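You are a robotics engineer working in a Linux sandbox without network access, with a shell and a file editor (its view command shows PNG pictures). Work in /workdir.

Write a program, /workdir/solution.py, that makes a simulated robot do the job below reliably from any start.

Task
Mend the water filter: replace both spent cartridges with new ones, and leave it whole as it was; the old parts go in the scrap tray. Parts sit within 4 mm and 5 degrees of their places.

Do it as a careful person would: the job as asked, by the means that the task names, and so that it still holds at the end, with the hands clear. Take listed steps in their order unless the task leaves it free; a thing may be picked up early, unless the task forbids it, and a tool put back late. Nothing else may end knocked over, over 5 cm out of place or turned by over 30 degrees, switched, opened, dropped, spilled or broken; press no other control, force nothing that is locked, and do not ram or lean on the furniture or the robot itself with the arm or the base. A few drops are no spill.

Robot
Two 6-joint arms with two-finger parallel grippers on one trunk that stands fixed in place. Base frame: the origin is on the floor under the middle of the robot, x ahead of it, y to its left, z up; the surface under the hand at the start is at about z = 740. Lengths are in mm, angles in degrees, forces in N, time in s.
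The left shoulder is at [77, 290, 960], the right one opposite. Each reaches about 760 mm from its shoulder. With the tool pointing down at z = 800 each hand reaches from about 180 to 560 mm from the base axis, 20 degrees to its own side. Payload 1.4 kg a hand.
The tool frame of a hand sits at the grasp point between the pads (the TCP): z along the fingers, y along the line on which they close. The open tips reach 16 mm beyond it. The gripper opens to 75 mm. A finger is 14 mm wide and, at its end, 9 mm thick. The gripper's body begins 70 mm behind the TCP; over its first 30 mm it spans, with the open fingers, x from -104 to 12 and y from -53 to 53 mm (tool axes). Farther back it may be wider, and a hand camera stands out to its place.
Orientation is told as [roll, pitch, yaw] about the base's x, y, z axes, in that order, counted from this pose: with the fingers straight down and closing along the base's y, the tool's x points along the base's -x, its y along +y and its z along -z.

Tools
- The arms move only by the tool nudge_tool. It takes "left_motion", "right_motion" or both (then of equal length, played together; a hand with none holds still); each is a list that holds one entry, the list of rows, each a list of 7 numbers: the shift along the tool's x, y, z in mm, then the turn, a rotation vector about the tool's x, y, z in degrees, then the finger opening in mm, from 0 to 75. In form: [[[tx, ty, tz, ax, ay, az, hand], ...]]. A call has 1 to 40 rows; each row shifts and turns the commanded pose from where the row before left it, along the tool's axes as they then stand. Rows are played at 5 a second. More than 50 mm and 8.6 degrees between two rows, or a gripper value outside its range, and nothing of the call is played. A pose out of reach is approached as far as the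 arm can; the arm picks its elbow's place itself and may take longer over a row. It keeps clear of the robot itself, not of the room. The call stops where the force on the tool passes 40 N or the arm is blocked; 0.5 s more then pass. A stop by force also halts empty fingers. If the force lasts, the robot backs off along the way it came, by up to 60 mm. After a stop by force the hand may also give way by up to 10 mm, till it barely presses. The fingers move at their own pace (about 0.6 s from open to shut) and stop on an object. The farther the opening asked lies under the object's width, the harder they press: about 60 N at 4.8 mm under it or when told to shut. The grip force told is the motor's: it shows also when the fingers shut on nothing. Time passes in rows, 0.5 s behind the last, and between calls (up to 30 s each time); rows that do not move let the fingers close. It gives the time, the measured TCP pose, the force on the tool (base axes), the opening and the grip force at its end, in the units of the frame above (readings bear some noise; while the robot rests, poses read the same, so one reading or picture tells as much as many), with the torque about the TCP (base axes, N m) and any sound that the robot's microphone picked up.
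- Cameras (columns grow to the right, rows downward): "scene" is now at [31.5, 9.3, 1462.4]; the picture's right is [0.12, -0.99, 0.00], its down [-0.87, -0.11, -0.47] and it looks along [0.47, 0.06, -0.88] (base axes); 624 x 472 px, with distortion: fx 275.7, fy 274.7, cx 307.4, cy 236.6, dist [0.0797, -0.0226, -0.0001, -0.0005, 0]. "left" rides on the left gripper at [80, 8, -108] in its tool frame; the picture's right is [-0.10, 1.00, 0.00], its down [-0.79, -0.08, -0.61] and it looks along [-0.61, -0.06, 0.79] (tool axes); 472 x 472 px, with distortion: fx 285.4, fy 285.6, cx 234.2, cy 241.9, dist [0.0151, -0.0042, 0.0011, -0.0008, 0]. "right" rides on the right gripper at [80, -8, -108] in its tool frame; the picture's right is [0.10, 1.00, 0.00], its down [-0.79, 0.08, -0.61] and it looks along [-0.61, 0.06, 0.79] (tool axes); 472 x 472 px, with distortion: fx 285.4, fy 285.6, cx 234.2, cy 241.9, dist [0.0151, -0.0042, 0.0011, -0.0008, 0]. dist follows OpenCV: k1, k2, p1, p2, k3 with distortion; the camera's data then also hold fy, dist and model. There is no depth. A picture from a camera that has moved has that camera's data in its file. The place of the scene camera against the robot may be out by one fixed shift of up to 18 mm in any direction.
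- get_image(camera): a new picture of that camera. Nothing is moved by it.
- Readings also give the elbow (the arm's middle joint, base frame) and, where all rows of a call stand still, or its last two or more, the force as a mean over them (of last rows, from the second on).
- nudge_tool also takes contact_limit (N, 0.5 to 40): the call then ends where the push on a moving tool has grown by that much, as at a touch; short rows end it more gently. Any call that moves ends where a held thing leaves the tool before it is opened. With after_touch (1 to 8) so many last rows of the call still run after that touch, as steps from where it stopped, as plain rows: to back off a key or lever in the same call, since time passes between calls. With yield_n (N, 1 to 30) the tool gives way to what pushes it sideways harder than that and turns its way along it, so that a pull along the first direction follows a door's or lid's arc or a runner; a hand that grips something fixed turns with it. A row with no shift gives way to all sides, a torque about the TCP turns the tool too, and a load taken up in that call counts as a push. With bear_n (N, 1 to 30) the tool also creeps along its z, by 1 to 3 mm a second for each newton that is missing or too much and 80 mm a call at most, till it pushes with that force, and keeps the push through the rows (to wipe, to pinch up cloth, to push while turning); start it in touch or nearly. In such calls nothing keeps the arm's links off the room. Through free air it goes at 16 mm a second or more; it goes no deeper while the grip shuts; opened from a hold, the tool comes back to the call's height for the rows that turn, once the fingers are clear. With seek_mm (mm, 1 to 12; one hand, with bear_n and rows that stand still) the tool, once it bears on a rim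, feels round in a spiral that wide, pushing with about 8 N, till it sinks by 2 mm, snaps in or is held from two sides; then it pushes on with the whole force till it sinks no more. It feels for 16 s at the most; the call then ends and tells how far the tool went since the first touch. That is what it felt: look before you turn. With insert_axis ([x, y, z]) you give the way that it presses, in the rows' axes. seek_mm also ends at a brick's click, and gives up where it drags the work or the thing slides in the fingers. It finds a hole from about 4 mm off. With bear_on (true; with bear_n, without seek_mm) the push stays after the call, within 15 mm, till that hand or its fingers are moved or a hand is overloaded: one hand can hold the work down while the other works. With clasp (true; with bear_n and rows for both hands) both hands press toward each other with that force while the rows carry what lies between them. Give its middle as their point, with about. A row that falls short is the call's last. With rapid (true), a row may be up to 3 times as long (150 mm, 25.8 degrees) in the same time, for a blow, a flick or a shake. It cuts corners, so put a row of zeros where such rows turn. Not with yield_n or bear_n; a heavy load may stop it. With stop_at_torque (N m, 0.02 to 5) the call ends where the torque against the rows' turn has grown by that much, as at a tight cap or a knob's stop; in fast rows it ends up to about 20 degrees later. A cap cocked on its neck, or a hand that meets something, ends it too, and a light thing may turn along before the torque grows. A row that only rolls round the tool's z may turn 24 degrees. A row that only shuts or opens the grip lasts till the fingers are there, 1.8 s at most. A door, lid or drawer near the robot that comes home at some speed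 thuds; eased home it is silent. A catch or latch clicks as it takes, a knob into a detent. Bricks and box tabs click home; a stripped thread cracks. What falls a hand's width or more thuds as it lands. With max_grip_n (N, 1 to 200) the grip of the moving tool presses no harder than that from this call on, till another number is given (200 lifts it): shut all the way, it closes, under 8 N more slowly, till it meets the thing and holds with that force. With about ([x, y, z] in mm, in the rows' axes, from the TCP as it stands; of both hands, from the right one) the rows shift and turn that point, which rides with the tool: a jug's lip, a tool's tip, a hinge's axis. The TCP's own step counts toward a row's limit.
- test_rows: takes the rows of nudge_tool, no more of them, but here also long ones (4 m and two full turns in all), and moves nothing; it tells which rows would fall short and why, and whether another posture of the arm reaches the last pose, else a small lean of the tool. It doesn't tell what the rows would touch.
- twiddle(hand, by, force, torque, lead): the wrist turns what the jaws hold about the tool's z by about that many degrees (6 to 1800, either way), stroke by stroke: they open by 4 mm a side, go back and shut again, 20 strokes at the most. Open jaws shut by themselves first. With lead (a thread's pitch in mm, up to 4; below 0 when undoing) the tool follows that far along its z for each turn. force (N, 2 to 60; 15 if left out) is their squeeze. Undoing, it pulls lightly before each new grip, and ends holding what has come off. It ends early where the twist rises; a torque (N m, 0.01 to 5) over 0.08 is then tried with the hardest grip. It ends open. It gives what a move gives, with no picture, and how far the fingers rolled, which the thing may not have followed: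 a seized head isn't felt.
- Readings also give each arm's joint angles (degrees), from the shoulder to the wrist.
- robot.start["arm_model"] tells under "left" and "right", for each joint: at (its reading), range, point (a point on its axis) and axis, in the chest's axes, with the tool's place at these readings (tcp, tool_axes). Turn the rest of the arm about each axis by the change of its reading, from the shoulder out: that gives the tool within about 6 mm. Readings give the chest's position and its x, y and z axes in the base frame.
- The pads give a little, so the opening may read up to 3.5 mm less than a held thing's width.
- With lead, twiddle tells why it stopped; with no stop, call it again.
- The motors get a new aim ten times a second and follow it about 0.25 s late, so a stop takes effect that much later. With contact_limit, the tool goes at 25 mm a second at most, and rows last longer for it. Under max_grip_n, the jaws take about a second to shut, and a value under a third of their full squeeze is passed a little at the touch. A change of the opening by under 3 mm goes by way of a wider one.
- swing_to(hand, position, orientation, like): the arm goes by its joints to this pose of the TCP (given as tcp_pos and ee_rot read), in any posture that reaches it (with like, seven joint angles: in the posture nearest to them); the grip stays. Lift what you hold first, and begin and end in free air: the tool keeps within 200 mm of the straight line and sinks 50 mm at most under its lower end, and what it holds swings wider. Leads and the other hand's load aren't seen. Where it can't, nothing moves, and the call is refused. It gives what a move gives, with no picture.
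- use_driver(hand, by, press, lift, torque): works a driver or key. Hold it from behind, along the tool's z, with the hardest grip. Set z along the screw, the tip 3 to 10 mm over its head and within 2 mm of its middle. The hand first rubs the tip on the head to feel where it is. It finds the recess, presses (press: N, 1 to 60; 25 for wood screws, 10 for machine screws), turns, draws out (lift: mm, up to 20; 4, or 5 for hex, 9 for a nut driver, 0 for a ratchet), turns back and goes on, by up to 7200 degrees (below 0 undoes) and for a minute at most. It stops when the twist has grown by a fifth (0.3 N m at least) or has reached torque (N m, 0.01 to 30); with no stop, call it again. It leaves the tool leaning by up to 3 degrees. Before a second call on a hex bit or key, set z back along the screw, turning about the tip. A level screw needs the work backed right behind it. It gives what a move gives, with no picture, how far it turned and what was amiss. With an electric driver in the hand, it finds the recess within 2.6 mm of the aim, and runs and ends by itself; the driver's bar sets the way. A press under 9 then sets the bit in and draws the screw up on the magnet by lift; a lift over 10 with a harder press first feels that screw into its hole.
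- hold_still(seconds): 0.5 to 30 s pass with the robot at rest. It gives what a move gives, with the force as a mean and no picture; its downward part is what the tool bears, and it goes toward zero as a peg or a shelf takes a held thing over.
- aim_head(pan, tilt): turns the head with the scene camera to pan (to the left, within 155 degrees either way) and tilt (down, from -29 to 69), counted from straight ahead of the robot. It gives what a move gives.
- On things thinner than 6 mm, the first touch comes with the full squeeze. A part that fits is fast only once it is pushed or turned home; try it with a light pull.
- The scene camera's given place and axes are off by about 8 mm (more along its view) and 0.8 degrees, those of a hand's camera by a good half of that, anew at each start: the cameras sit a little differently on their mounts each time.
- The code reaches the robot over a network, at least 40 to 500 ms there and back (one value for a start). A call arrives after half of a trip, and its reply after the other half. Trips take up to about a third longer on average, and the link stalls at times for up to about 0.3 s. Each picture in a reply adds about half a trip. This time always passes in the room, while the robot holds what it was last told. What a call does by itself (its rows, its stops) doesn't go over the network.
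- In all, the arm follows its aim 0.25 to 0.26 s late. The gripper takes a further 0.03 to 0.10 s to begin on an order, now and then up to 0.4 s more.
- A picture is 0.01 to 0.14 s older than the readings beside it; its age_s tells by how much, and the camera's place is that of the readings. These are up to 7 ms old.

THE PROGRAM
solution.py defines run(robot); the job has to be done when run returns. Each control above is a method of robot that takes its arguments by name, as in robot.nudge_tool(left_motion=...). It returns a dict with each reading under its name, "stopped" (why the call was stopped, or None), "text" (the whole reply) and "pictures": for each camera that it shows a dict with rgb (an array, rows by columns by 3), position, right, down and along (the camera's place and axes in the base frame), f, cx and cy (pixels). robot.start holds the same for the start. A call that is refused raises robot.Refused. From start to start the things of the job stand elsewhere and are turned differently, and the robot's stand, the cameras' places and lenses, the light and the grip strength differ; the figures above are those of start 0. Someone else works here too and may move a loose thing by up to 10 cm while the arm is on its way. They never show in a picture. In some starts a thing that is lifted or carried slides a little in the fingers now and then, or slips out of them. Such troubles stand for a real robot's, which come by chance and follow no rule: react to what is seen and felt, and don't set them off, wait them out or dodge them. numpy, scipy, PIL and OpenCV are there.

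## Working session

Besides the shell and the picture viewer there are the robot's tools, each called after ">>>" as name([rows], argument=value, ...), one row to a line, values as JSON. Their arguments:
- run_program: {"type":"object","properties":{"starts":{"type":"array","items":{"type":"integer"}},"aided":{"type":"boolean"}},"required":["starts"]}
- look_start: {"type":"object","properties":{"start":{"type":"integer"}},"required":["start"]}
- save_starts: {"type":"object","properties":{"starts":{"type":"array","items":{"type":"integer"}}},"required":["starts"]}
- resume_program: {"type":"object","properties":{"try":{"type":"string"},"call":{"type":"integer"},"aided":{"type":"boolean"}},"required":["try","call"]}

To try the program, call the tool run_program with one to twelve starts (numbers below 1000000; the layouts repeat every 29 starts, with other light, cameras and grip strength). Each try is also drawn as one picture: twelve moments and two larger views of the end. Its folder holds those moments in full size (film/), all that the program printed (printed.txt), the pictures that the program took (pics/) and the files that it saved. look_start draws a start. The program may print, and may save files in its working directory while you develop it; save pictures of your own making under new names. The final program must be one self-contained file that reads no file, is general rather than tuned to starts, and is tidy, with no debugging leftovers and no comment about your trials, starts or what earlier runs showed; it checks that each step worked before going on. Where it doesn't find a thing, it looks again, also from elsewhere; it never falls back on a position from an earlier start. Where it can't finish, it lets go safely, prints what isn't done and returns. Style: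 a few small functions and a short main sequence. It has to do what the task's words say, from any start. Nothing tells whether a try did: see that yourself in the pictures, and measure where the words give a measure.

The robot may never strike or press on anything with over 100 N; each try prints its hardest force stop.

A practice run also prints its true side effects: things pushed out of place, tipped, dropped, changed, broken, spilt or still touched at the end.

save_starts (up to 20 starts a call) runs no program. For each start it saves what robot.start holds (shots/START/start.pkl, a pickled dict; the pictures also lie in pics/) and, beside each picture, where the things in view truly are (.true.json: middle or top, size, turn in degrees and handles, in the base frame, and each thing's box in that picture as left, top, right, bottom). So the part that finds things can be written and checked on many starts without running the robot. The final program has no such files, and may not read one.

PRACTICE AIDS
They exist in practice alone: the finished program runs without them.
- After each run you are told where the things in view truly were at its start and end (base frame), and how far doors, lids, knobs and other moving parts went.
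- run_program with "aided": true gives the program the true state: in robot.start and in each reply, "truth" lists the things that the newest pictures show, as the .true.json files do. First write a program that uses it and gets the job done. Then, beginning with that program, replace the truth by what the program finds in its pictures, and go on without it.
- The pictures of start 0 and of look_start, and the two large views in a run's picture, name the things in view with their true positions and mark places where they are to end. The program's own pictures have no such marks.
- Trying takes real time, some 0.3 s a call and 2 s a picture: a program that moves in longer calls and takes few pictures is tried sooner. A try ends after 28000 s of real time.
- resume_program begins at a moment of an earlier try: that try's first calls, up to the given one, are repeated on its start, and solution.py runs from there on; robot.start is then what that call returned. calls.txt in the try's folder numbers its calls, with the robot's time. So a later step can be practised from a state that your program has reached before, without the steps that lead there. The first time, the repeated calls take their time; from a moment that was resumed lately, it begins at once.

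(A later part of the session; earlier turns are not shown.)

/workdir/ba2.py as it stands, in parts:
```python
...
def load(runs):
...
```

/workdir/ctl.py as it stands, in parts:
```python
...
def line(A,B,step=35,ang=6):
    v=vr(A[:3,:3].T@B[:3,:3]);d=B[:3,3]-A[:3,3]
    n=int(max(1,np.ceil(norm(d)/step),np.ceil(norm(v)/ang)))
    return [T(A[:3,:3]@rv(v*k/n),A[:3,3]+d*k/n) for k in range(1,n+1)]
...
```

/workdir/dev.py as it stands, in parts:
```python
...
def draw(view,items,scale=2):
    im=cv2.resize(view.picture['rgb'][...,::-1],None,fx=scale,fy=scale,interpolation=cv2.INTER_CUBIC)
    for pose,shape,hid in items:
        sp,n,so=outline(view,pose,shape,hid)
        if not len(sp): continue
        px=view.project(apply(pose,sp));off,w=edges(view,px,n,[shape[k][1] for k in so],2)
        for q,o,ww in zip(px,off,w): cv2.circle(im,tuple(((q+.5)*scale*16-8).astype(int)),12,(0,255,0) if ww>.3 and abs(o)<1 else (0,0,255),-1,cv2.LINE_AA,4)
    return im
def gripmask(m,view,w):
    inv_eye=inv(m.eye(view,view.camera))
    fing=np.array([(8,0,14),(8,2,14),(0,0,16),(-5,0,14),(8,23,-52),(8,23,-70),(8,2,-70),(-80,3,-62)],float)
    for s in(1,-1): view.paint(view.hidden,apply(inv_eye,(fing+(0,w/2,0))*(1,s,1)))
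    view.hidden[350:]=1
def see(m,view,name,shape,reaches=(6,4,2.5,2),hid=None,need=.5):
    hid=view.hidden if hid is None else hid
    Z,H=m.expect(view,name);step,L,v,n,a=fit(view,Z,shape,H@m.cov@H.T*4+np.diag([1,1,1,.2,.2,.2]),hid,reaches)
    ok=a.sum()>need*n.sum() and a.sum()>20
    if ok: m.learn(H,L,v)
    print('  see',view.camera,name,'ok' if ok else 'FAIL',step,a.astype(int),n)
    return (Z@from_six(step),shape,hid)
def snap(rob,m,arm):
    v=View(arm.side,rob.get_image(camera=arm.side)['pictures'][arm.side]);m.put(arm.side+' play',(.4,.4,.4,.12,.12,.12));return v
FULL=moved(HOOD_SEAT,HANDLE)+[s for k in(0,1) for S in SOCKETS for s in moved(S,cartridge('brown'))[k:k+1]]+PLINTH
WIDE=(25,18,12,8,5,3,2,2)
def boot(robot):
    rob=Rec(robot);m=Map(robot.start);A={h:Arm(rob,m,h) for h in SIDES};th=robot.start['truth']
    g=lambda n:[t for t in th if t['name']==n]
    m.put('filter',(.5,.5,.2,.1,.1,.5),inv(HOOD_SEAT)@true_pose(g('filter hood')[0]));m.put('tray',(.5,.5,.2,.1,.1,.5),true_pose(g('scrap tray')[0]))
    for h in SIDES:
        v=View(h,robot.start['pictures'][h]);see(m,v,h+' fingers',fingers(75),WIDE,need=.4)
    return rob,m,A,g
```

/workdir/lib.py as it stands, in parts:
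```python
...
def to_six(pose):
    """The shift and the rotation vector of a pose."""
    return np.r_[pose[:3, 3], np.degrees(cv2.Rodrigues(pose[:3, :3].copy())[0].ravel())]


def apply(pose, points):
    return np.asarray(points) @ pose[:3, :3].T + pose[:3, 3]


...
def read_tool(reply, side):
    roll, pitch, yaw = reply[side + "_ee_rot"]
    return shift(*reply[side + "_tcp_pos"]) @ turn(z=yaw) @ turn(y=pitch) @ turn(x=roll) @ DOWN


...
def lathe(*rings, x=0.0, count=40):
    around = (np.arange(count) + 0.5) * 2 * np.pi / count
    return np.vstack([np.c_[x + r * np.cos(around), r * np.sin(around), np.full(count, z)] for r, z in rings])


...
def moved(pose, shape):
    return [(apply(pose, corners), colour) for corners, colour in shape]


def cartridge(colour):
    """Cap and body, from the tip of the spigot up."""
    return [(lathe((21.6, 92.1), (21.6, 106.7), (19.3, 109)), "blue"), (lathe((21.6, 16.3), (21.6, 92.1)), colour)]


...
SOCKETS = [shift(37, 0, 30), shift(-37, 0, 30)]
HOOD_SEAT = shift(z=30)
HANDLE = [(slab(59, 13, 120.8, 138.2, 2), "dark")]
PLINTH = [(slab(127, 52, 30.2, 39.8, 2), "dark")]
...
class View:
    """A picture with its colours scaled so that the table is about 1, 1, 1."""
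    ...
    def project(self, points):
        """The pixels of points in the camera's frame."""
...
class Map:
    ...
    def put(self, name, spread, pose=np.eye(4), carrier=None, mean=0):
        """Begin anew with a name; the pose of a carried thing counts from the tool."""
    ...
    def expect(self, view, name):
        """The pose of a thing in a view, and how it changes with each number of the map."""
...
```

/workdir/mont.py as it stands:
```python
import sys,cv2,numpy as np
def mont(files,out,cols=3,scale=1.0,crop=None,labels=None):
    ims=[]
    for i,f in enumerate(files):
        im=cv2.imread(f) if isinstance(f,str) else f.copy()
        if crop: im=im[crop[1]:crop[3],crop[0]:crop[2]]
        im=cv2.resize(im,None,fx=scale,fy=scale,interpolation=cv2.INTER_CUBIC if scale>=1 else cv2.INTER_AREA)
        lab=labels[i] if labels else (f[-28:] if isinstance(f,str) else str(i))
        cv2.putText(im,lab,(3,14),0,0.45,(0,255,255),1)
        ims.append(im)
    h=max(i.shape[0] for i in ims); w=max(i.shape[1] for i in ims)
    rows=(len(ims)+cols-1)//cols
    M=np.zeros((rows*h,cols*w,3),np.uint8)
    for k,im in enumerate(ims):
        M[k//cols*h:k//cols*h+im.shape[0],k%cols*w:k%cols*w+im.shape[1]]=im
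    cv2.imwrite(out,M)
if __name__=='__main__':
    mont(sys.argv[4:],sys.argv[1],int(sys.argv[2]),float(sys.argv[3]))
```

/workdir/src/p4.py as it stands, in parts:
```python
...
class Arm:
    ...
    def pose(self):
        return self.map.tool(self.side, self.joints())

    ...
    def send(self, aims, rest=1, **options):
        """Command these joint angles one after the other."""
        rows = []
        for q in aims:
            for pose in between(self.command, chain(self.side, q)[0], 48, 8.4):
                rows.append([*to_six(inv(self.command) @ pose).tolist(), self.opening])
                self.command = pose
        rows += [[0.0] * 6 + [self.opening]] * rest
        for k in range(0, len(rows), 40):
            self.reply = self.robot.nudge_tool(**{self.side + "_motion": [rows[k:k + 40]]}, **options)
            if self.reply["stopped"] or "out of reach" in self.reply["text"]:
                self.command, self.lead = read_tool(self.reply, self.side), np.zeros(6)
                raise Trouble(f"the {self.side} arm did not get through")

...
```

View /workdir/v/a.png

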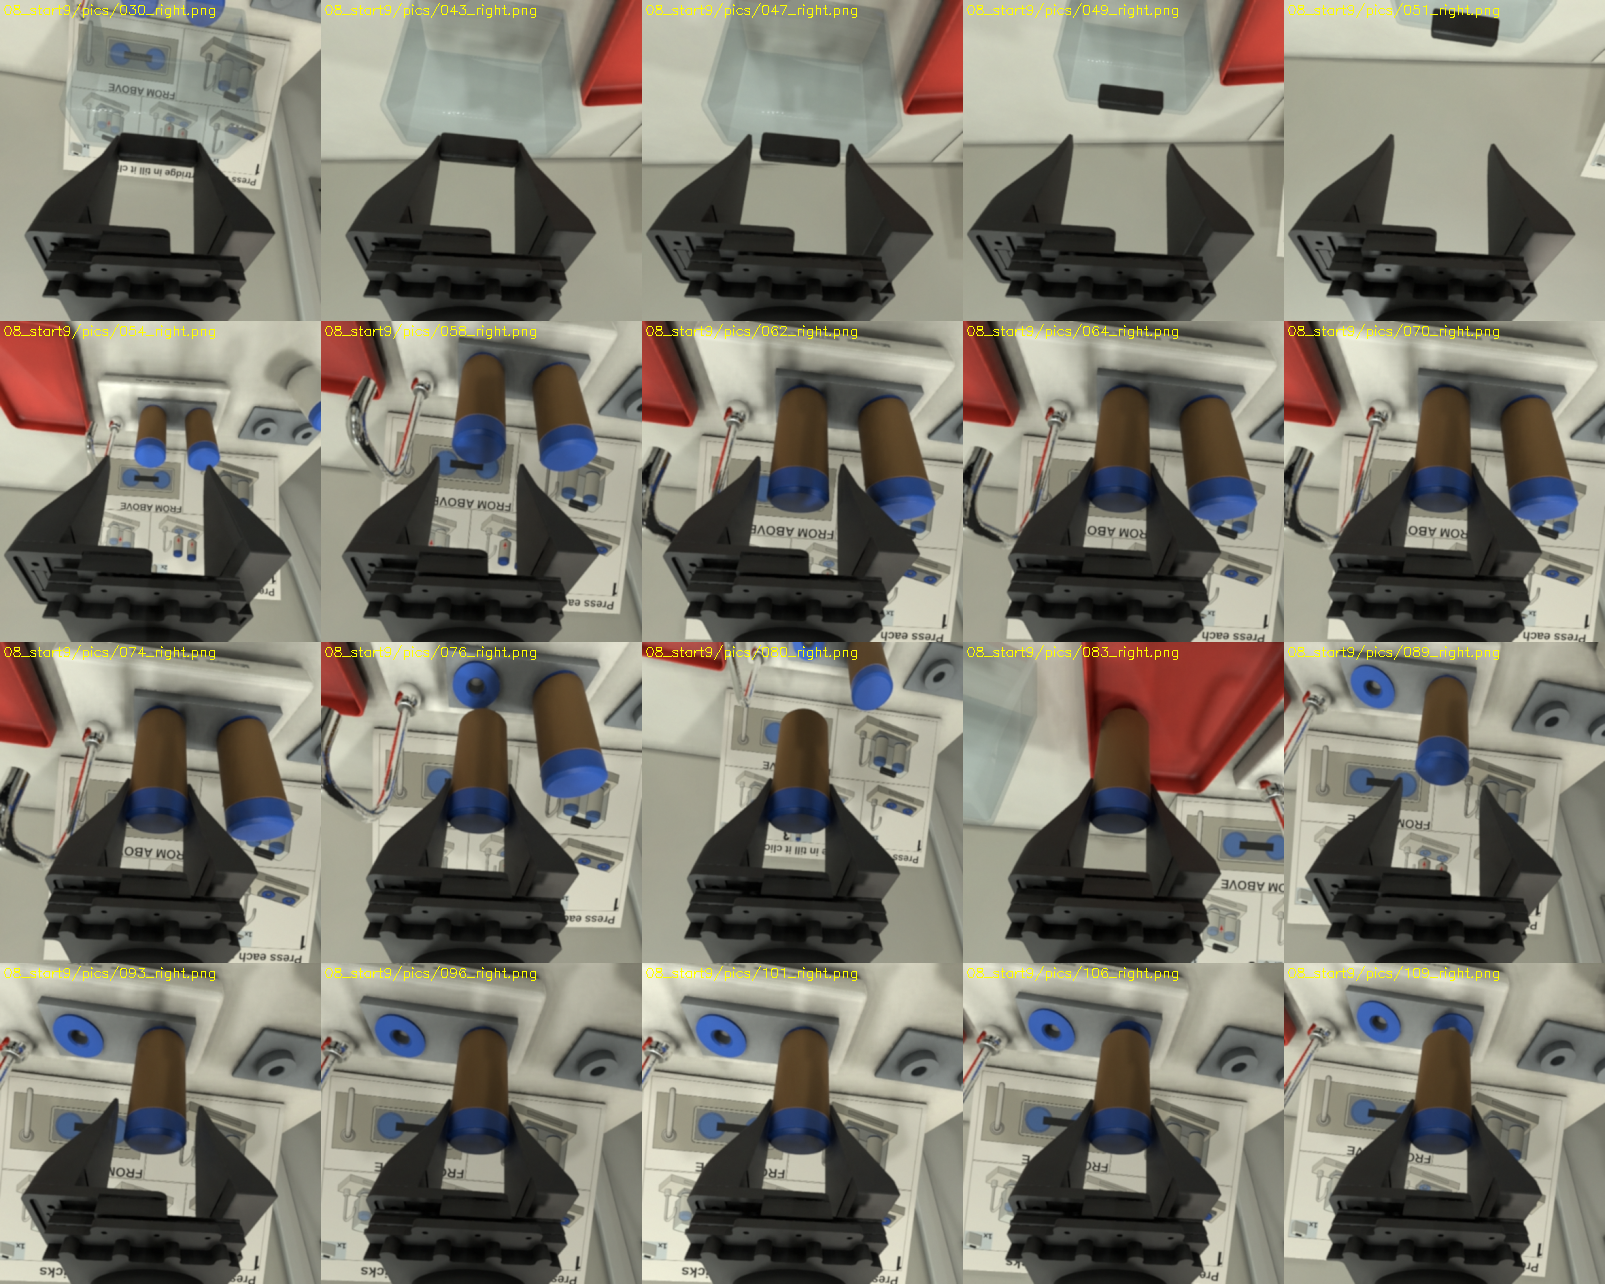

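View /workdir/v/b.png

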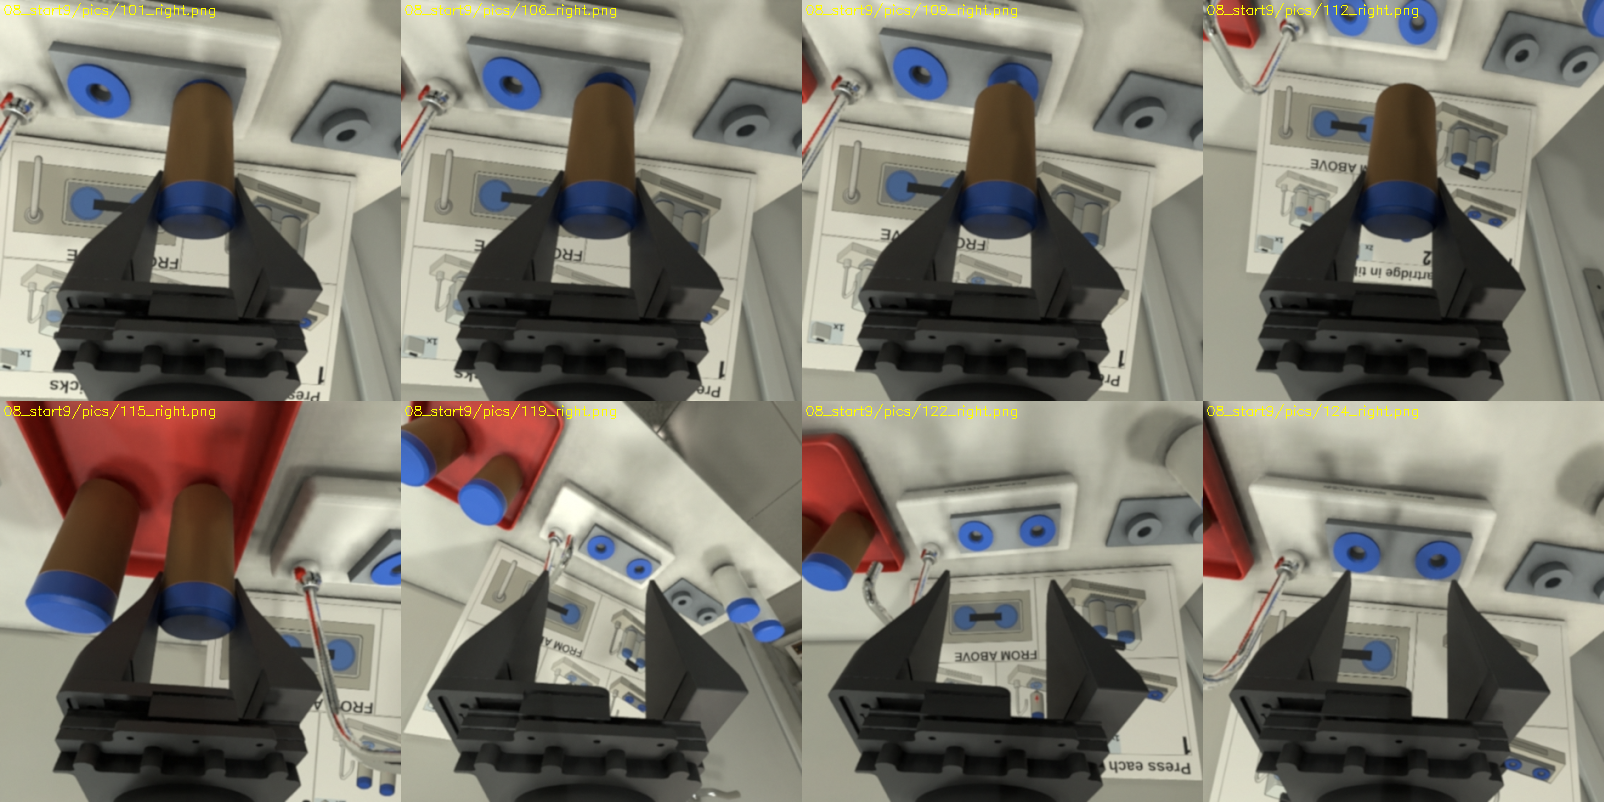

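```bash
cd /workdir
python - <<'E'
import cv2,numpy as np
from mont import mont
P='runs/008_start9/pics/'
a=cv2.imread(P+'101_right.png')[30:170,40:300];b=cv2.imread(P+'109_right.png')[10:150,80:340];c=cv2.imread(P+'124_right.png')[110:250,130:390];d=cv2.imread(P+'076_right.png')[10:150,130:390]
mont([a,b,c,d],'v/a.png',2,3)
E
```

```text
(no output)
```

View /workdir/v/a.png

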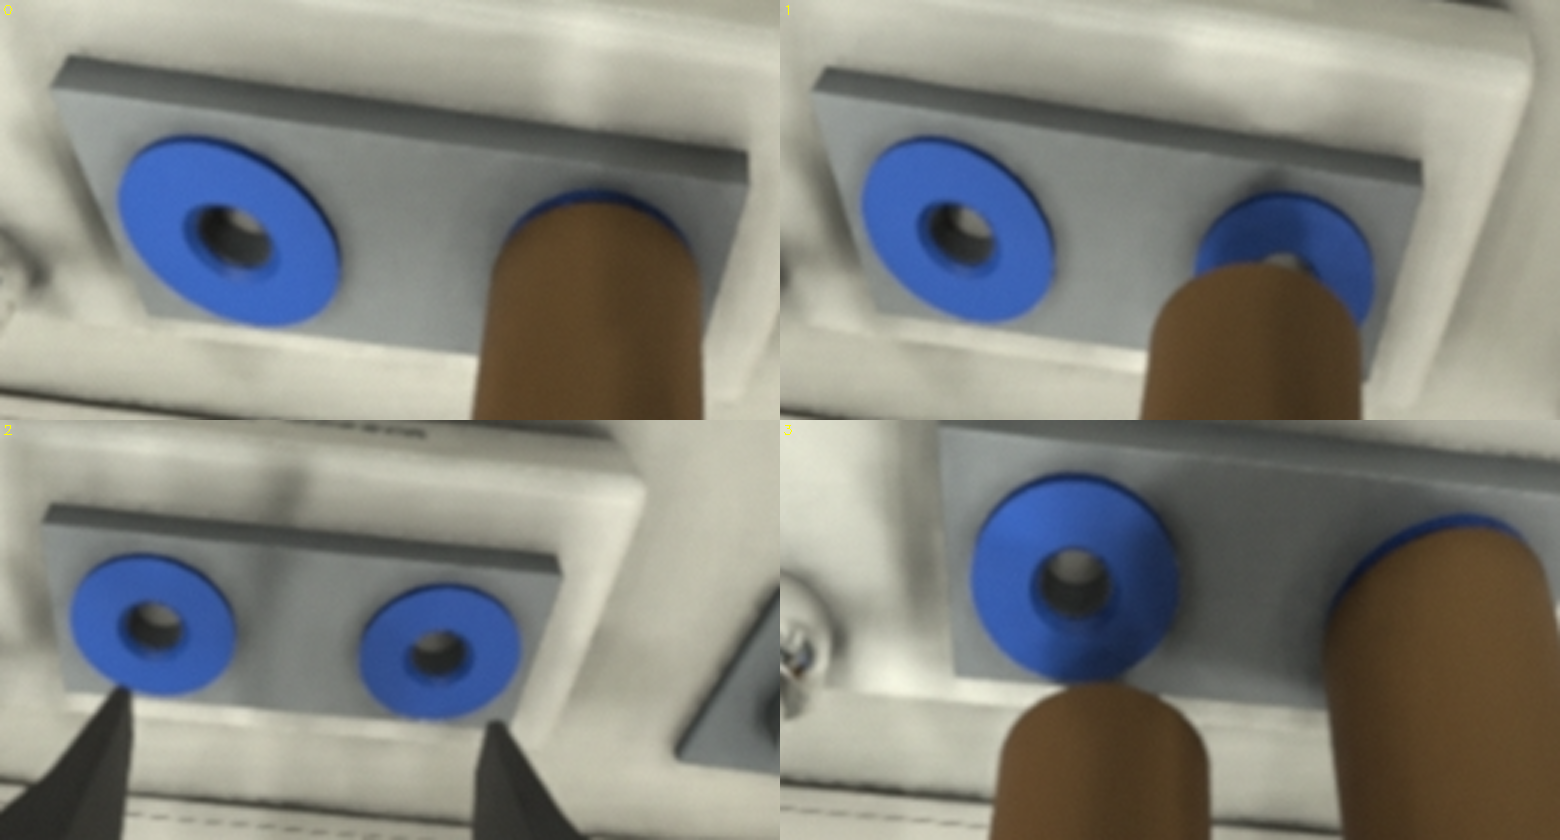

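```bash
cd /workdir && cat > bird.py <<'E'
from dev import *
from mont import mont
import json
def bird(v,eye,x0=100,x1=850,y0=-750,y1=550,s=2.5,z=740):
    X,Y=np.meshgrid(np.arange(x1,x0,-s),np.arange(y1,y0,-s),indexing='ij')
    px=v.project(apply(inv(eye),np.stack([X,Y,X*0+z],-1)))
    im=cv2.remap(v.picture['rgb'][...,::-1],px.astype(np.float32),None,cv2.INTER_LINEAR)
    for x in range(200,x1,100): cv2.line(im,(0,int((x1-x)/s)),(8,int((x1-x)/s)),(0,0,255),1)
    for x in(300,600): cv2.line(im,(0,int((x1-x)/s)),(2000,int((x1-x)/s)),(0,0,255),1)
    for y in(-400,0,300): cv2.line(im,(int((y1-y)/s),0),(int((y1-y)/s),2000),(0,160,0),1)
    return im
if __name__=='__main__':
  ims=[]
  for i in range(29):
    st=pickle.load(open(f'shots/{i}/start.pkl','rb'));v=View('scene',st['pictures']['scene']);ims.append(bird(v,v.told,s=3.3))
  mont(ims[:15],'v/a.png',4,1);mont(ims[15:],'v/b.png',4,1,labels=[str(i) for i in range(15,29)])
E
python bird.py
```

```text
(no output)
```

View /workdir/v/a.png

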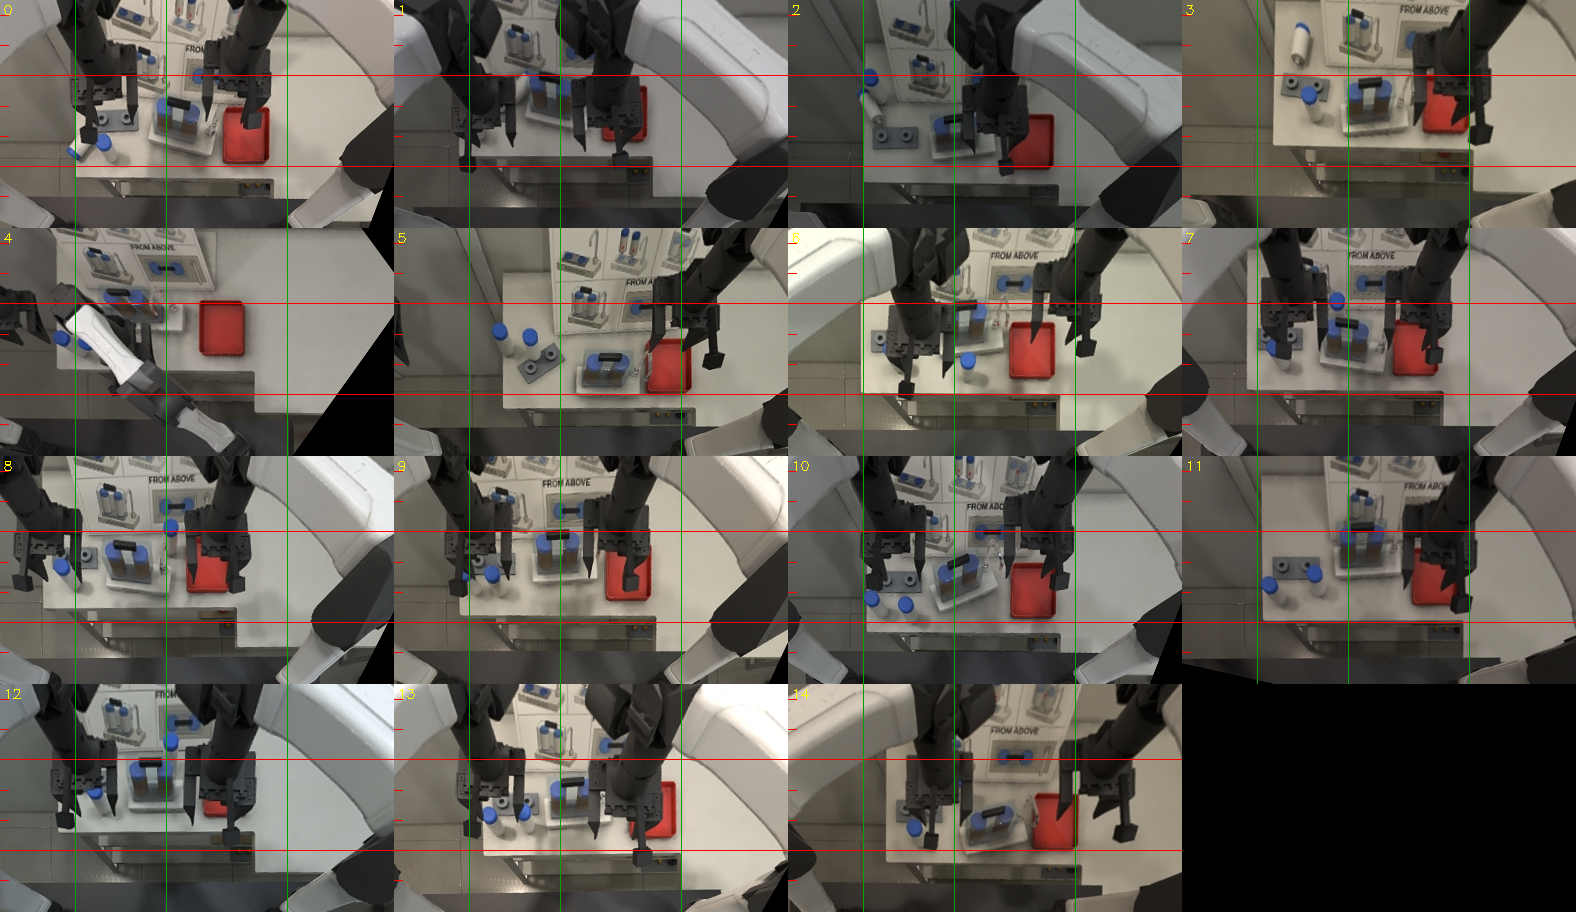

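View /workdir/v/b.png

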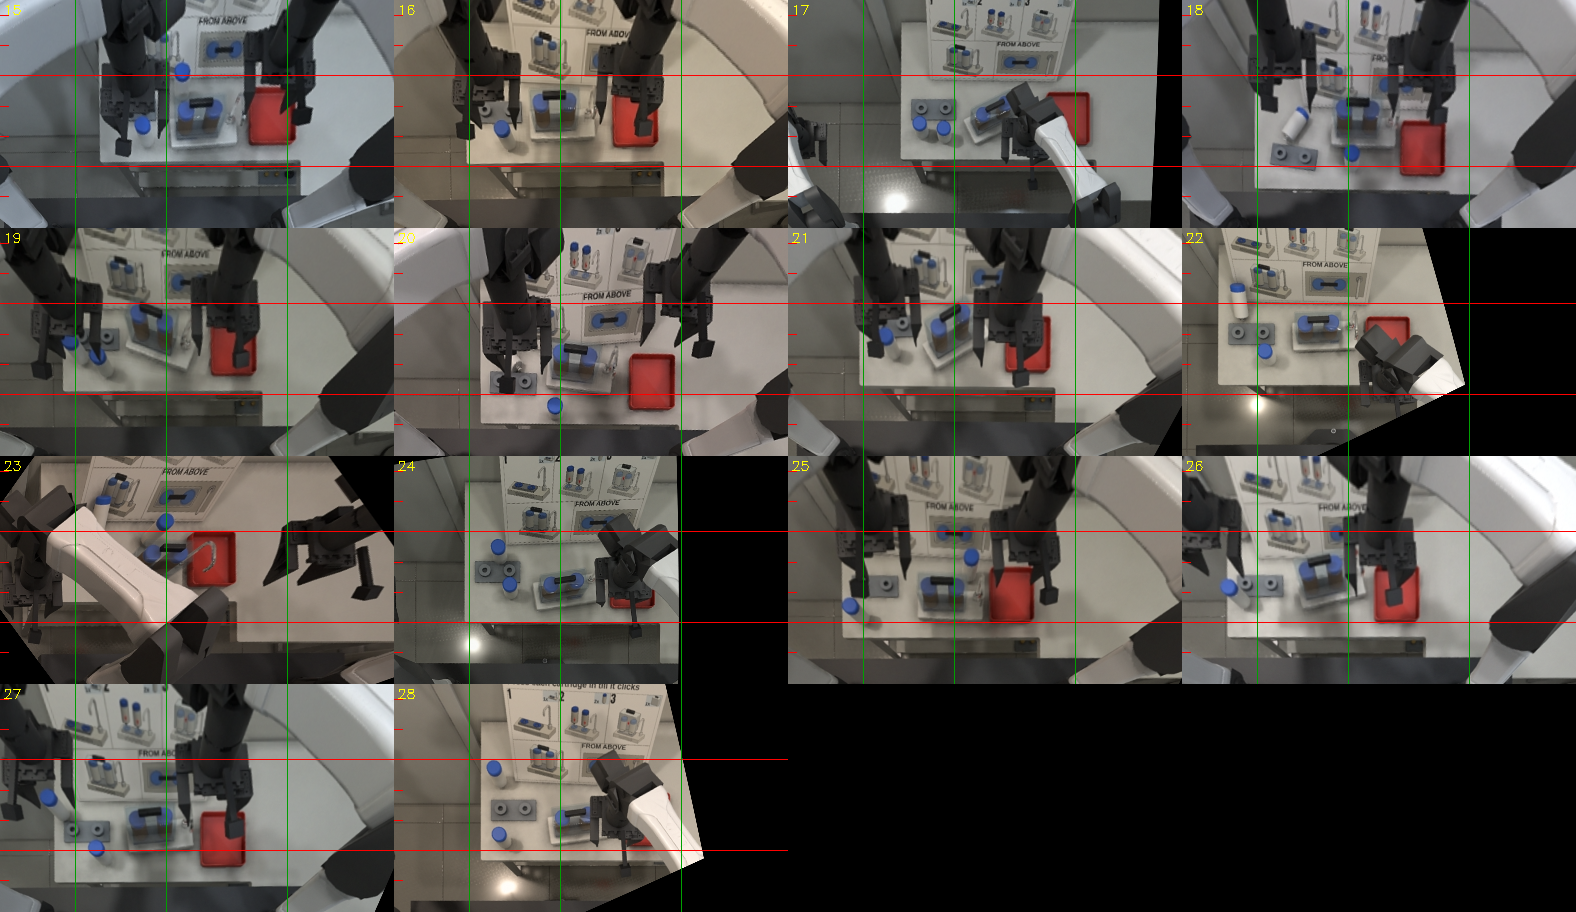

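```bash
cd /workdir && cat > rp1.py <<'E'
from dev import *
log=pickle.load(open('runs/008_start9/log.pkl','rb'))
class Fake: pass
f=Fake();f.start=log[0][2];f.Refused=Exception
rob,m,A,g=boot(f)
m.put('filter',(3,3,.2,.1,.1,2),m.pose('filter'))
def ring(r=22,z0=40,z1=43.5): return [(lathe((r,z0),(r,z1))-[0,0,30],'blue')]
def shape(hood,cs):
    s=moved(HOOD_SEAT,HANDLE) if hood else []
    s+=[x for k in(0,1) for S,c in zip(SOCKETS,cs) if c for x in moved(S,cartridge('brown'))[k:k+1]]
    s+=[x for S,c in zip(SOCKETS,cs) if not c for x in moved(S,ring())]
    return s+PLINTH
last=log[0][2];n=0;views=[]
for i,(nm,k,r) in enumerate(log):
    if nm=='nudge_tool' and 'right_motion' in k: last=r
    if nm=='get_image' and k['camera']=='right':
        v=View('right',r['pictures']['right']);d=to_six(inv(read_tool(last,'right'))@v.told@inv(m.mount['right']))
        views.append((n,i,v,last['right_width']));n+=1
        print(n-1,i,'age',r['pictures']['right'].get('age_s'),d,last['right_width'])
pickle.dump(views,open('/tmp/views8.pkl','wb'))
E
python rp1.py
```

```text
  see left left fingers ok [ 2.2 -4.1 -5.6  0.8 -0.2 -0.2] [39 39 36 37] [55 57 83 84]
  see right right fingers ok [-1.9 -0.3  6.7 -0.3 -0.3  0.2] [36 37 29 29] [51 51 68 69]
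0 3 age 0.13 [-0.4 -0.2  0.1 -0.  -0.1 -0.1] 74.9
1 5 age 0.108 [-0.  -0.4 -0.3  0.   0.   0.2] 74.9
2 7 age 0.101 [-0.8 -0.  -0.6 -0.1 -0.2  0. ] 74.9
3 13 age 0.11 [-0.1 -0.1 -0.1 -0.   0.   0. ] 74.9
4 25 age 0.12 [ 0.8 -0.   0.2  0.1  0.2  0. ] 59.3
5 36 age 0.121 [ 0.2  0.  -0.2 -0.1  0.1  0.1] 59.3
6 39 age 0.113 [-0.2 -0.7 -0.2  0.   0.   0.1] 75.2
7 41 age 0.124 [ 0.8 -0.1 -0.3 -0.1  0.2  0.1] 75.2
8 43 age 0.11 [-0.2 -0.2 -0.2 -0.1  0.   0.1] 75.2
9 45 age 0.114 [ 0.3 -0.5 -0.   0.1  0.2  0.1] 75.2
10 49 age 0.123 [ 0.1 -0.3 -0.2 -0.   0.1  0.1] 61.8
11 52 age 0.104 [-0.1  0.1 -0.1 -0.   0.   0. ] 61.8
12 54 age 0.118 [-0.1  0.  -0.1 -0.   0.   0. ] 42.9
13 59 age 0.117 [ 0.2 -0.1 -0.2 -0.  -0.   0.1] 43.0
14 63 age 0.115 [-0.1 -0.2 -0.3 -0.   0.   0. ] 43.0
15 65 age 0.103 [-16.9   5.4  -7.8  -1.4  -2.9   1. ] 43.0
16 68 age 0.123 [ 0.6 -0.6  0.   0.1  0.1 -0. ] 43.0
17 70 age 0.12 [-1.  -0.1  0.1  0.  -0.2  0.1] 43.0
18 75 age 0.109 [ 0.1 -0.  -0.1 -0.  -0.   0.1] 62.0
19 79 age 0.112 [-0.  -0.1 -0.2 -0.   0.1  0.1] 62.0
20 81 age 0.132 [ 0.  -0.2 -0.3 -0.   0.   0.1] 43.0
21 86 age 0.128 [-0.2 -0.2 -0.4 -0.   0.   0.1] 43.0
22 90 age 0.112 [ 0.3 -0.3 -0.4 -0.   0.1  0. ] 43.0
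23 93 age 0.115 [ 0.2 -0.4 -0.2  0.   0.1  0.1] 43.0
24 96 age 0.112 [-0.1 -0.1  0.1  0.   0.1  0. ] 43.0
25 98 age 0.119 [-1.1  0.2 -0.2 -0.1 -0.2  0.1] 43.0
26 102 age 0.118 [ 0.3 -0.  -0.2 -0.   0.  -0. ] 62.0
27 104 age 0.113 [-0.1  0.  -0.1  0.  -0.   0.2] 62.0
28 106 age 0.114 [-0.3  0.2  0.  -0.1 -0.  -0. ] 62.0
```

```bash
cd /workdir && cat > rp2.py <<'E'
from dev import *
from mont import mont
log=pickle.load(open('runs/008_start9/log.pkl','rb'));views=pickle.load(open('/tmp/views8.pkl','rb'))
class Fake: pass
f=Fake();f.start=log[0][2];f.Refused=Exception
rob,m,A,g=boot(f)
m.put('filter',(3,3,.2,.1,.1,2),m.pose('filter'))
def ring(r=22,z0=40,z1=43.5): return [(lathe((r,z0),(r,z1))-[0,0,30],'blue')]
def shape(hood,cs,**k):
    s=moved(HOOD_SEAT,HANDLE) if hood else []
    s+=[x for k in(0,1) for S,c in zip(SOCKETS,cs) if c for x in moved(S,cartridge('brown'))[k:k+1]]
    s+=[x for S,c in zip(SOCKETS,cs) if not c for x in moved(S,ring(**k))]
    return s+PLINTH
plan={0:(1,1,1),1:(1,1,1),2:(1,1,1),3:(1,1,1),9:(0,1,1),10:(0,1,1),11:(0,1,1),18:(0,0,1),19:(0,0,1),26:(0,0,0),27:(0,0,0),28:(0,0,0)}
ims=[]
np.set_printoptions(precision=2)
for n,i,v,w in views:
    if n not in plan: continue
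    gripmask(m,v,w);m.put('right play',(.4,.4,.4,.12,.12,.12));sh=shape(plan[n][0],plan[n][1:])
    Z0,H=m.expect(v,'filter');it=see(m,v,'filter',sh,WIDE);Z1=m.expect(v,'filter')[0]
    c=[0,0,100 if sum(plan[n]) else 40]
    print(n,'innov(cam)',apply(it[0],c)-apply(Z0,c),'post',apply(it[0],c)-apply(Z1,c),'play',m.mean[m.slot['right play']])
    ims.append(draw(v,[it])[:560])
for k in m.slot:
    if k.startswith('right') or k=='filter': print(k,m.mean[m.slot[k]],np.sqrt(np.diag(m.cov))[m.slot[k]])
mont(ims,'v/a.png',3,.56)
pickle.dump(m,open('/tmp/m8.pkl','wb'))
E
python rp2.py
```

```text
  see left left fingers ok [ 2.2 -4.1 -5.6  0.8 -0.2 -0.2] [39 39 36 37] [55 57 83 84]
  see right right fingers ok [-1.9 -0.3  6.7 -0.3 -0.3  0.2] [36 37 29 29] [51 51 68 69]
  see right filter ok [ 2.38  3.93  1.31  0.92 -1.1   1.53] [47 35 12 36 30 30] [47 36 12 36 32 52]
0 innov(cam) [-1.67  2.05  0.41] post [-0.04 -0.05 -0.  ] play [ 0.01 -0.01  0.01 -0.01 -0.    0.  ]
  see right filter ok [ 3.07  1.1   2.47  0.57 -0.33 -0.91] [60 33 39 41 41 59] [60 39 42 41 41 63]
1 innov(cam) [-2.51  2.15 -1.14] post [-0.17 -0.   -0.37] play [ 0.03  0.19  0.09 -0.07  0.06 -0.08]
  see right filter ok [-3.96  2.68  2.44  0.69  0.64  0.25] [76 49 48 63 62 79] [78 56 54 64 62 92]
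2 innov(cam) [2.56 3.06 0.54] post [-0.05  0.12 -0.21] play [ 0.38 -0.1   0.2   0.08  0.15 -0.  ]
  see right filter ok [ 3.78 -2.15 -2.41 -0.5  -0.12 -0.41] [93 63 63 55 68 23] [96 71 68 59 69 27]
3 innov(cam) [-3.32 -2.98 -0.5 ] post [-0.54 -0.39  0.18] play [-0.6   0.67 -0.51 -0.13 -0.14 -0.01]
  see right filter ok [ 1.58 -3.46 -1.55 -0.44 -0.19 -0.12] [48 40 42 44 54] [49 43 42 44 63]
9 innov(cam) [-1.07 -2.94 -1.21] post [-0.18 -0.42 -0.26] play [-0.85  0.36 -0.23 -0.14 -0.3   0.02]
  see right filter ok [ 0.7   1.04  0.03 -0.08  0.08 -0.35] [ 74  82  79  81 107] [ 83  83  79  81 113]
10 innov(cam) [-0.95  0.5   0.99] post [-0.28  0.11  0.27] play [ 0.31  0.27 -0.16 -0.06  0.03 -0.09]
  see right filter ok [ 0.21  0.61  0.14 -0.1   0.21 -0.01] [ 73  64  84  87 113] [ 89  64  99  98 123]
11 innov(cam) [-0.65  0.43  0.59] post [-0.28  0.08  0.17] play [ 0.2   0.16 -0.07  0.03 -0.   -0.04]
  see right filter ok [ 0.38  0.35 -0.54 -0.08  0.02 -0.04] [ 81  77  25 110] [ 81  77  70 138]
18 innov(cam) [-0.43 -0.29  0.65] post [-0.14 -0.05  0.25] play [ 0.07  0.15 -0.24 -0.01  0.01 -0.  ]
  see right filter ok [ 0.09  0.06  0.39 -0.34  0.06 -0.02] [ 74  87  28 124] [ 88  98  75 149]
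19 innov(cam) [-0.28  0.62  0.38] post [-0.15  0.21  0.31] play [ 0.18  0.06  0.14  0.01 -0.08 -0.01]
  see right filter ok [ 0.78 -1.39 -2.15 -0.48 -0.27  0.24] [17 15 64] [34 31 64]
26 innov(cam) [ 0.11 -2.4   0.59] post [ 0.07 -0.4   0.83] play [-0.28 -0.01 -0.28 -0.02 -0.17  0.05]
  see right filter ok [-0.27  1.77 -0.86 -0.26  0.01 -0.09] [18 21 82] [42 44 91]
27 innov(cam) [0.53 0.48 2.03] post [ 0.16 -0.16  1.18] play [ 0.46 -0.17 -0.25  0.04  0.08 -0.01]
  see right filter ok [-1.37  2.27 -0.28 -0.13 -0.12  0.05] [ 20  24 103] [ 53  55 122]
28 innov(cam) [1.22 1.49 2.02] post [0.33 0.18 0.84] play [ 0.81 -0.51 -0.23  0.06  0.08  0.04]
right camera [ 1.3   3.06 -6.62  0.18 -0.32 -0.25] [0.6  0.38 0.39 0.13 0.19 0.17]
right foot [ 0.03 -1.56  2.82  0.09  0.15 -0.05] [3.04 3.29 1.46 0.19 0.21 0.28]
right joints [-0.09  0.17 -0.   -0.46 -1.23  1.3 ] [0.35 0.39 0.42 0.27 0.18 0.33]
right sag [ 0.    1.31  1.7   3.64  5.77 -0.  ] [0.01 0.55 1.07 1.82 3.65 2.  ]
right play [ 0.81 -0.51 -0.23  0.06  0.08  0.04] [0.32 0.31 0.33 0.11 0.11 0.11]
right fingers [0. 0. 0. 0. 0. 0.] [0. 0. 0. 0. 0. 0.]
filter [-0.56  0.06 -0.01  0.04 -0.   -0.6 ] [2.68 2.63 0.2  0.1  0.1  0.45]
```

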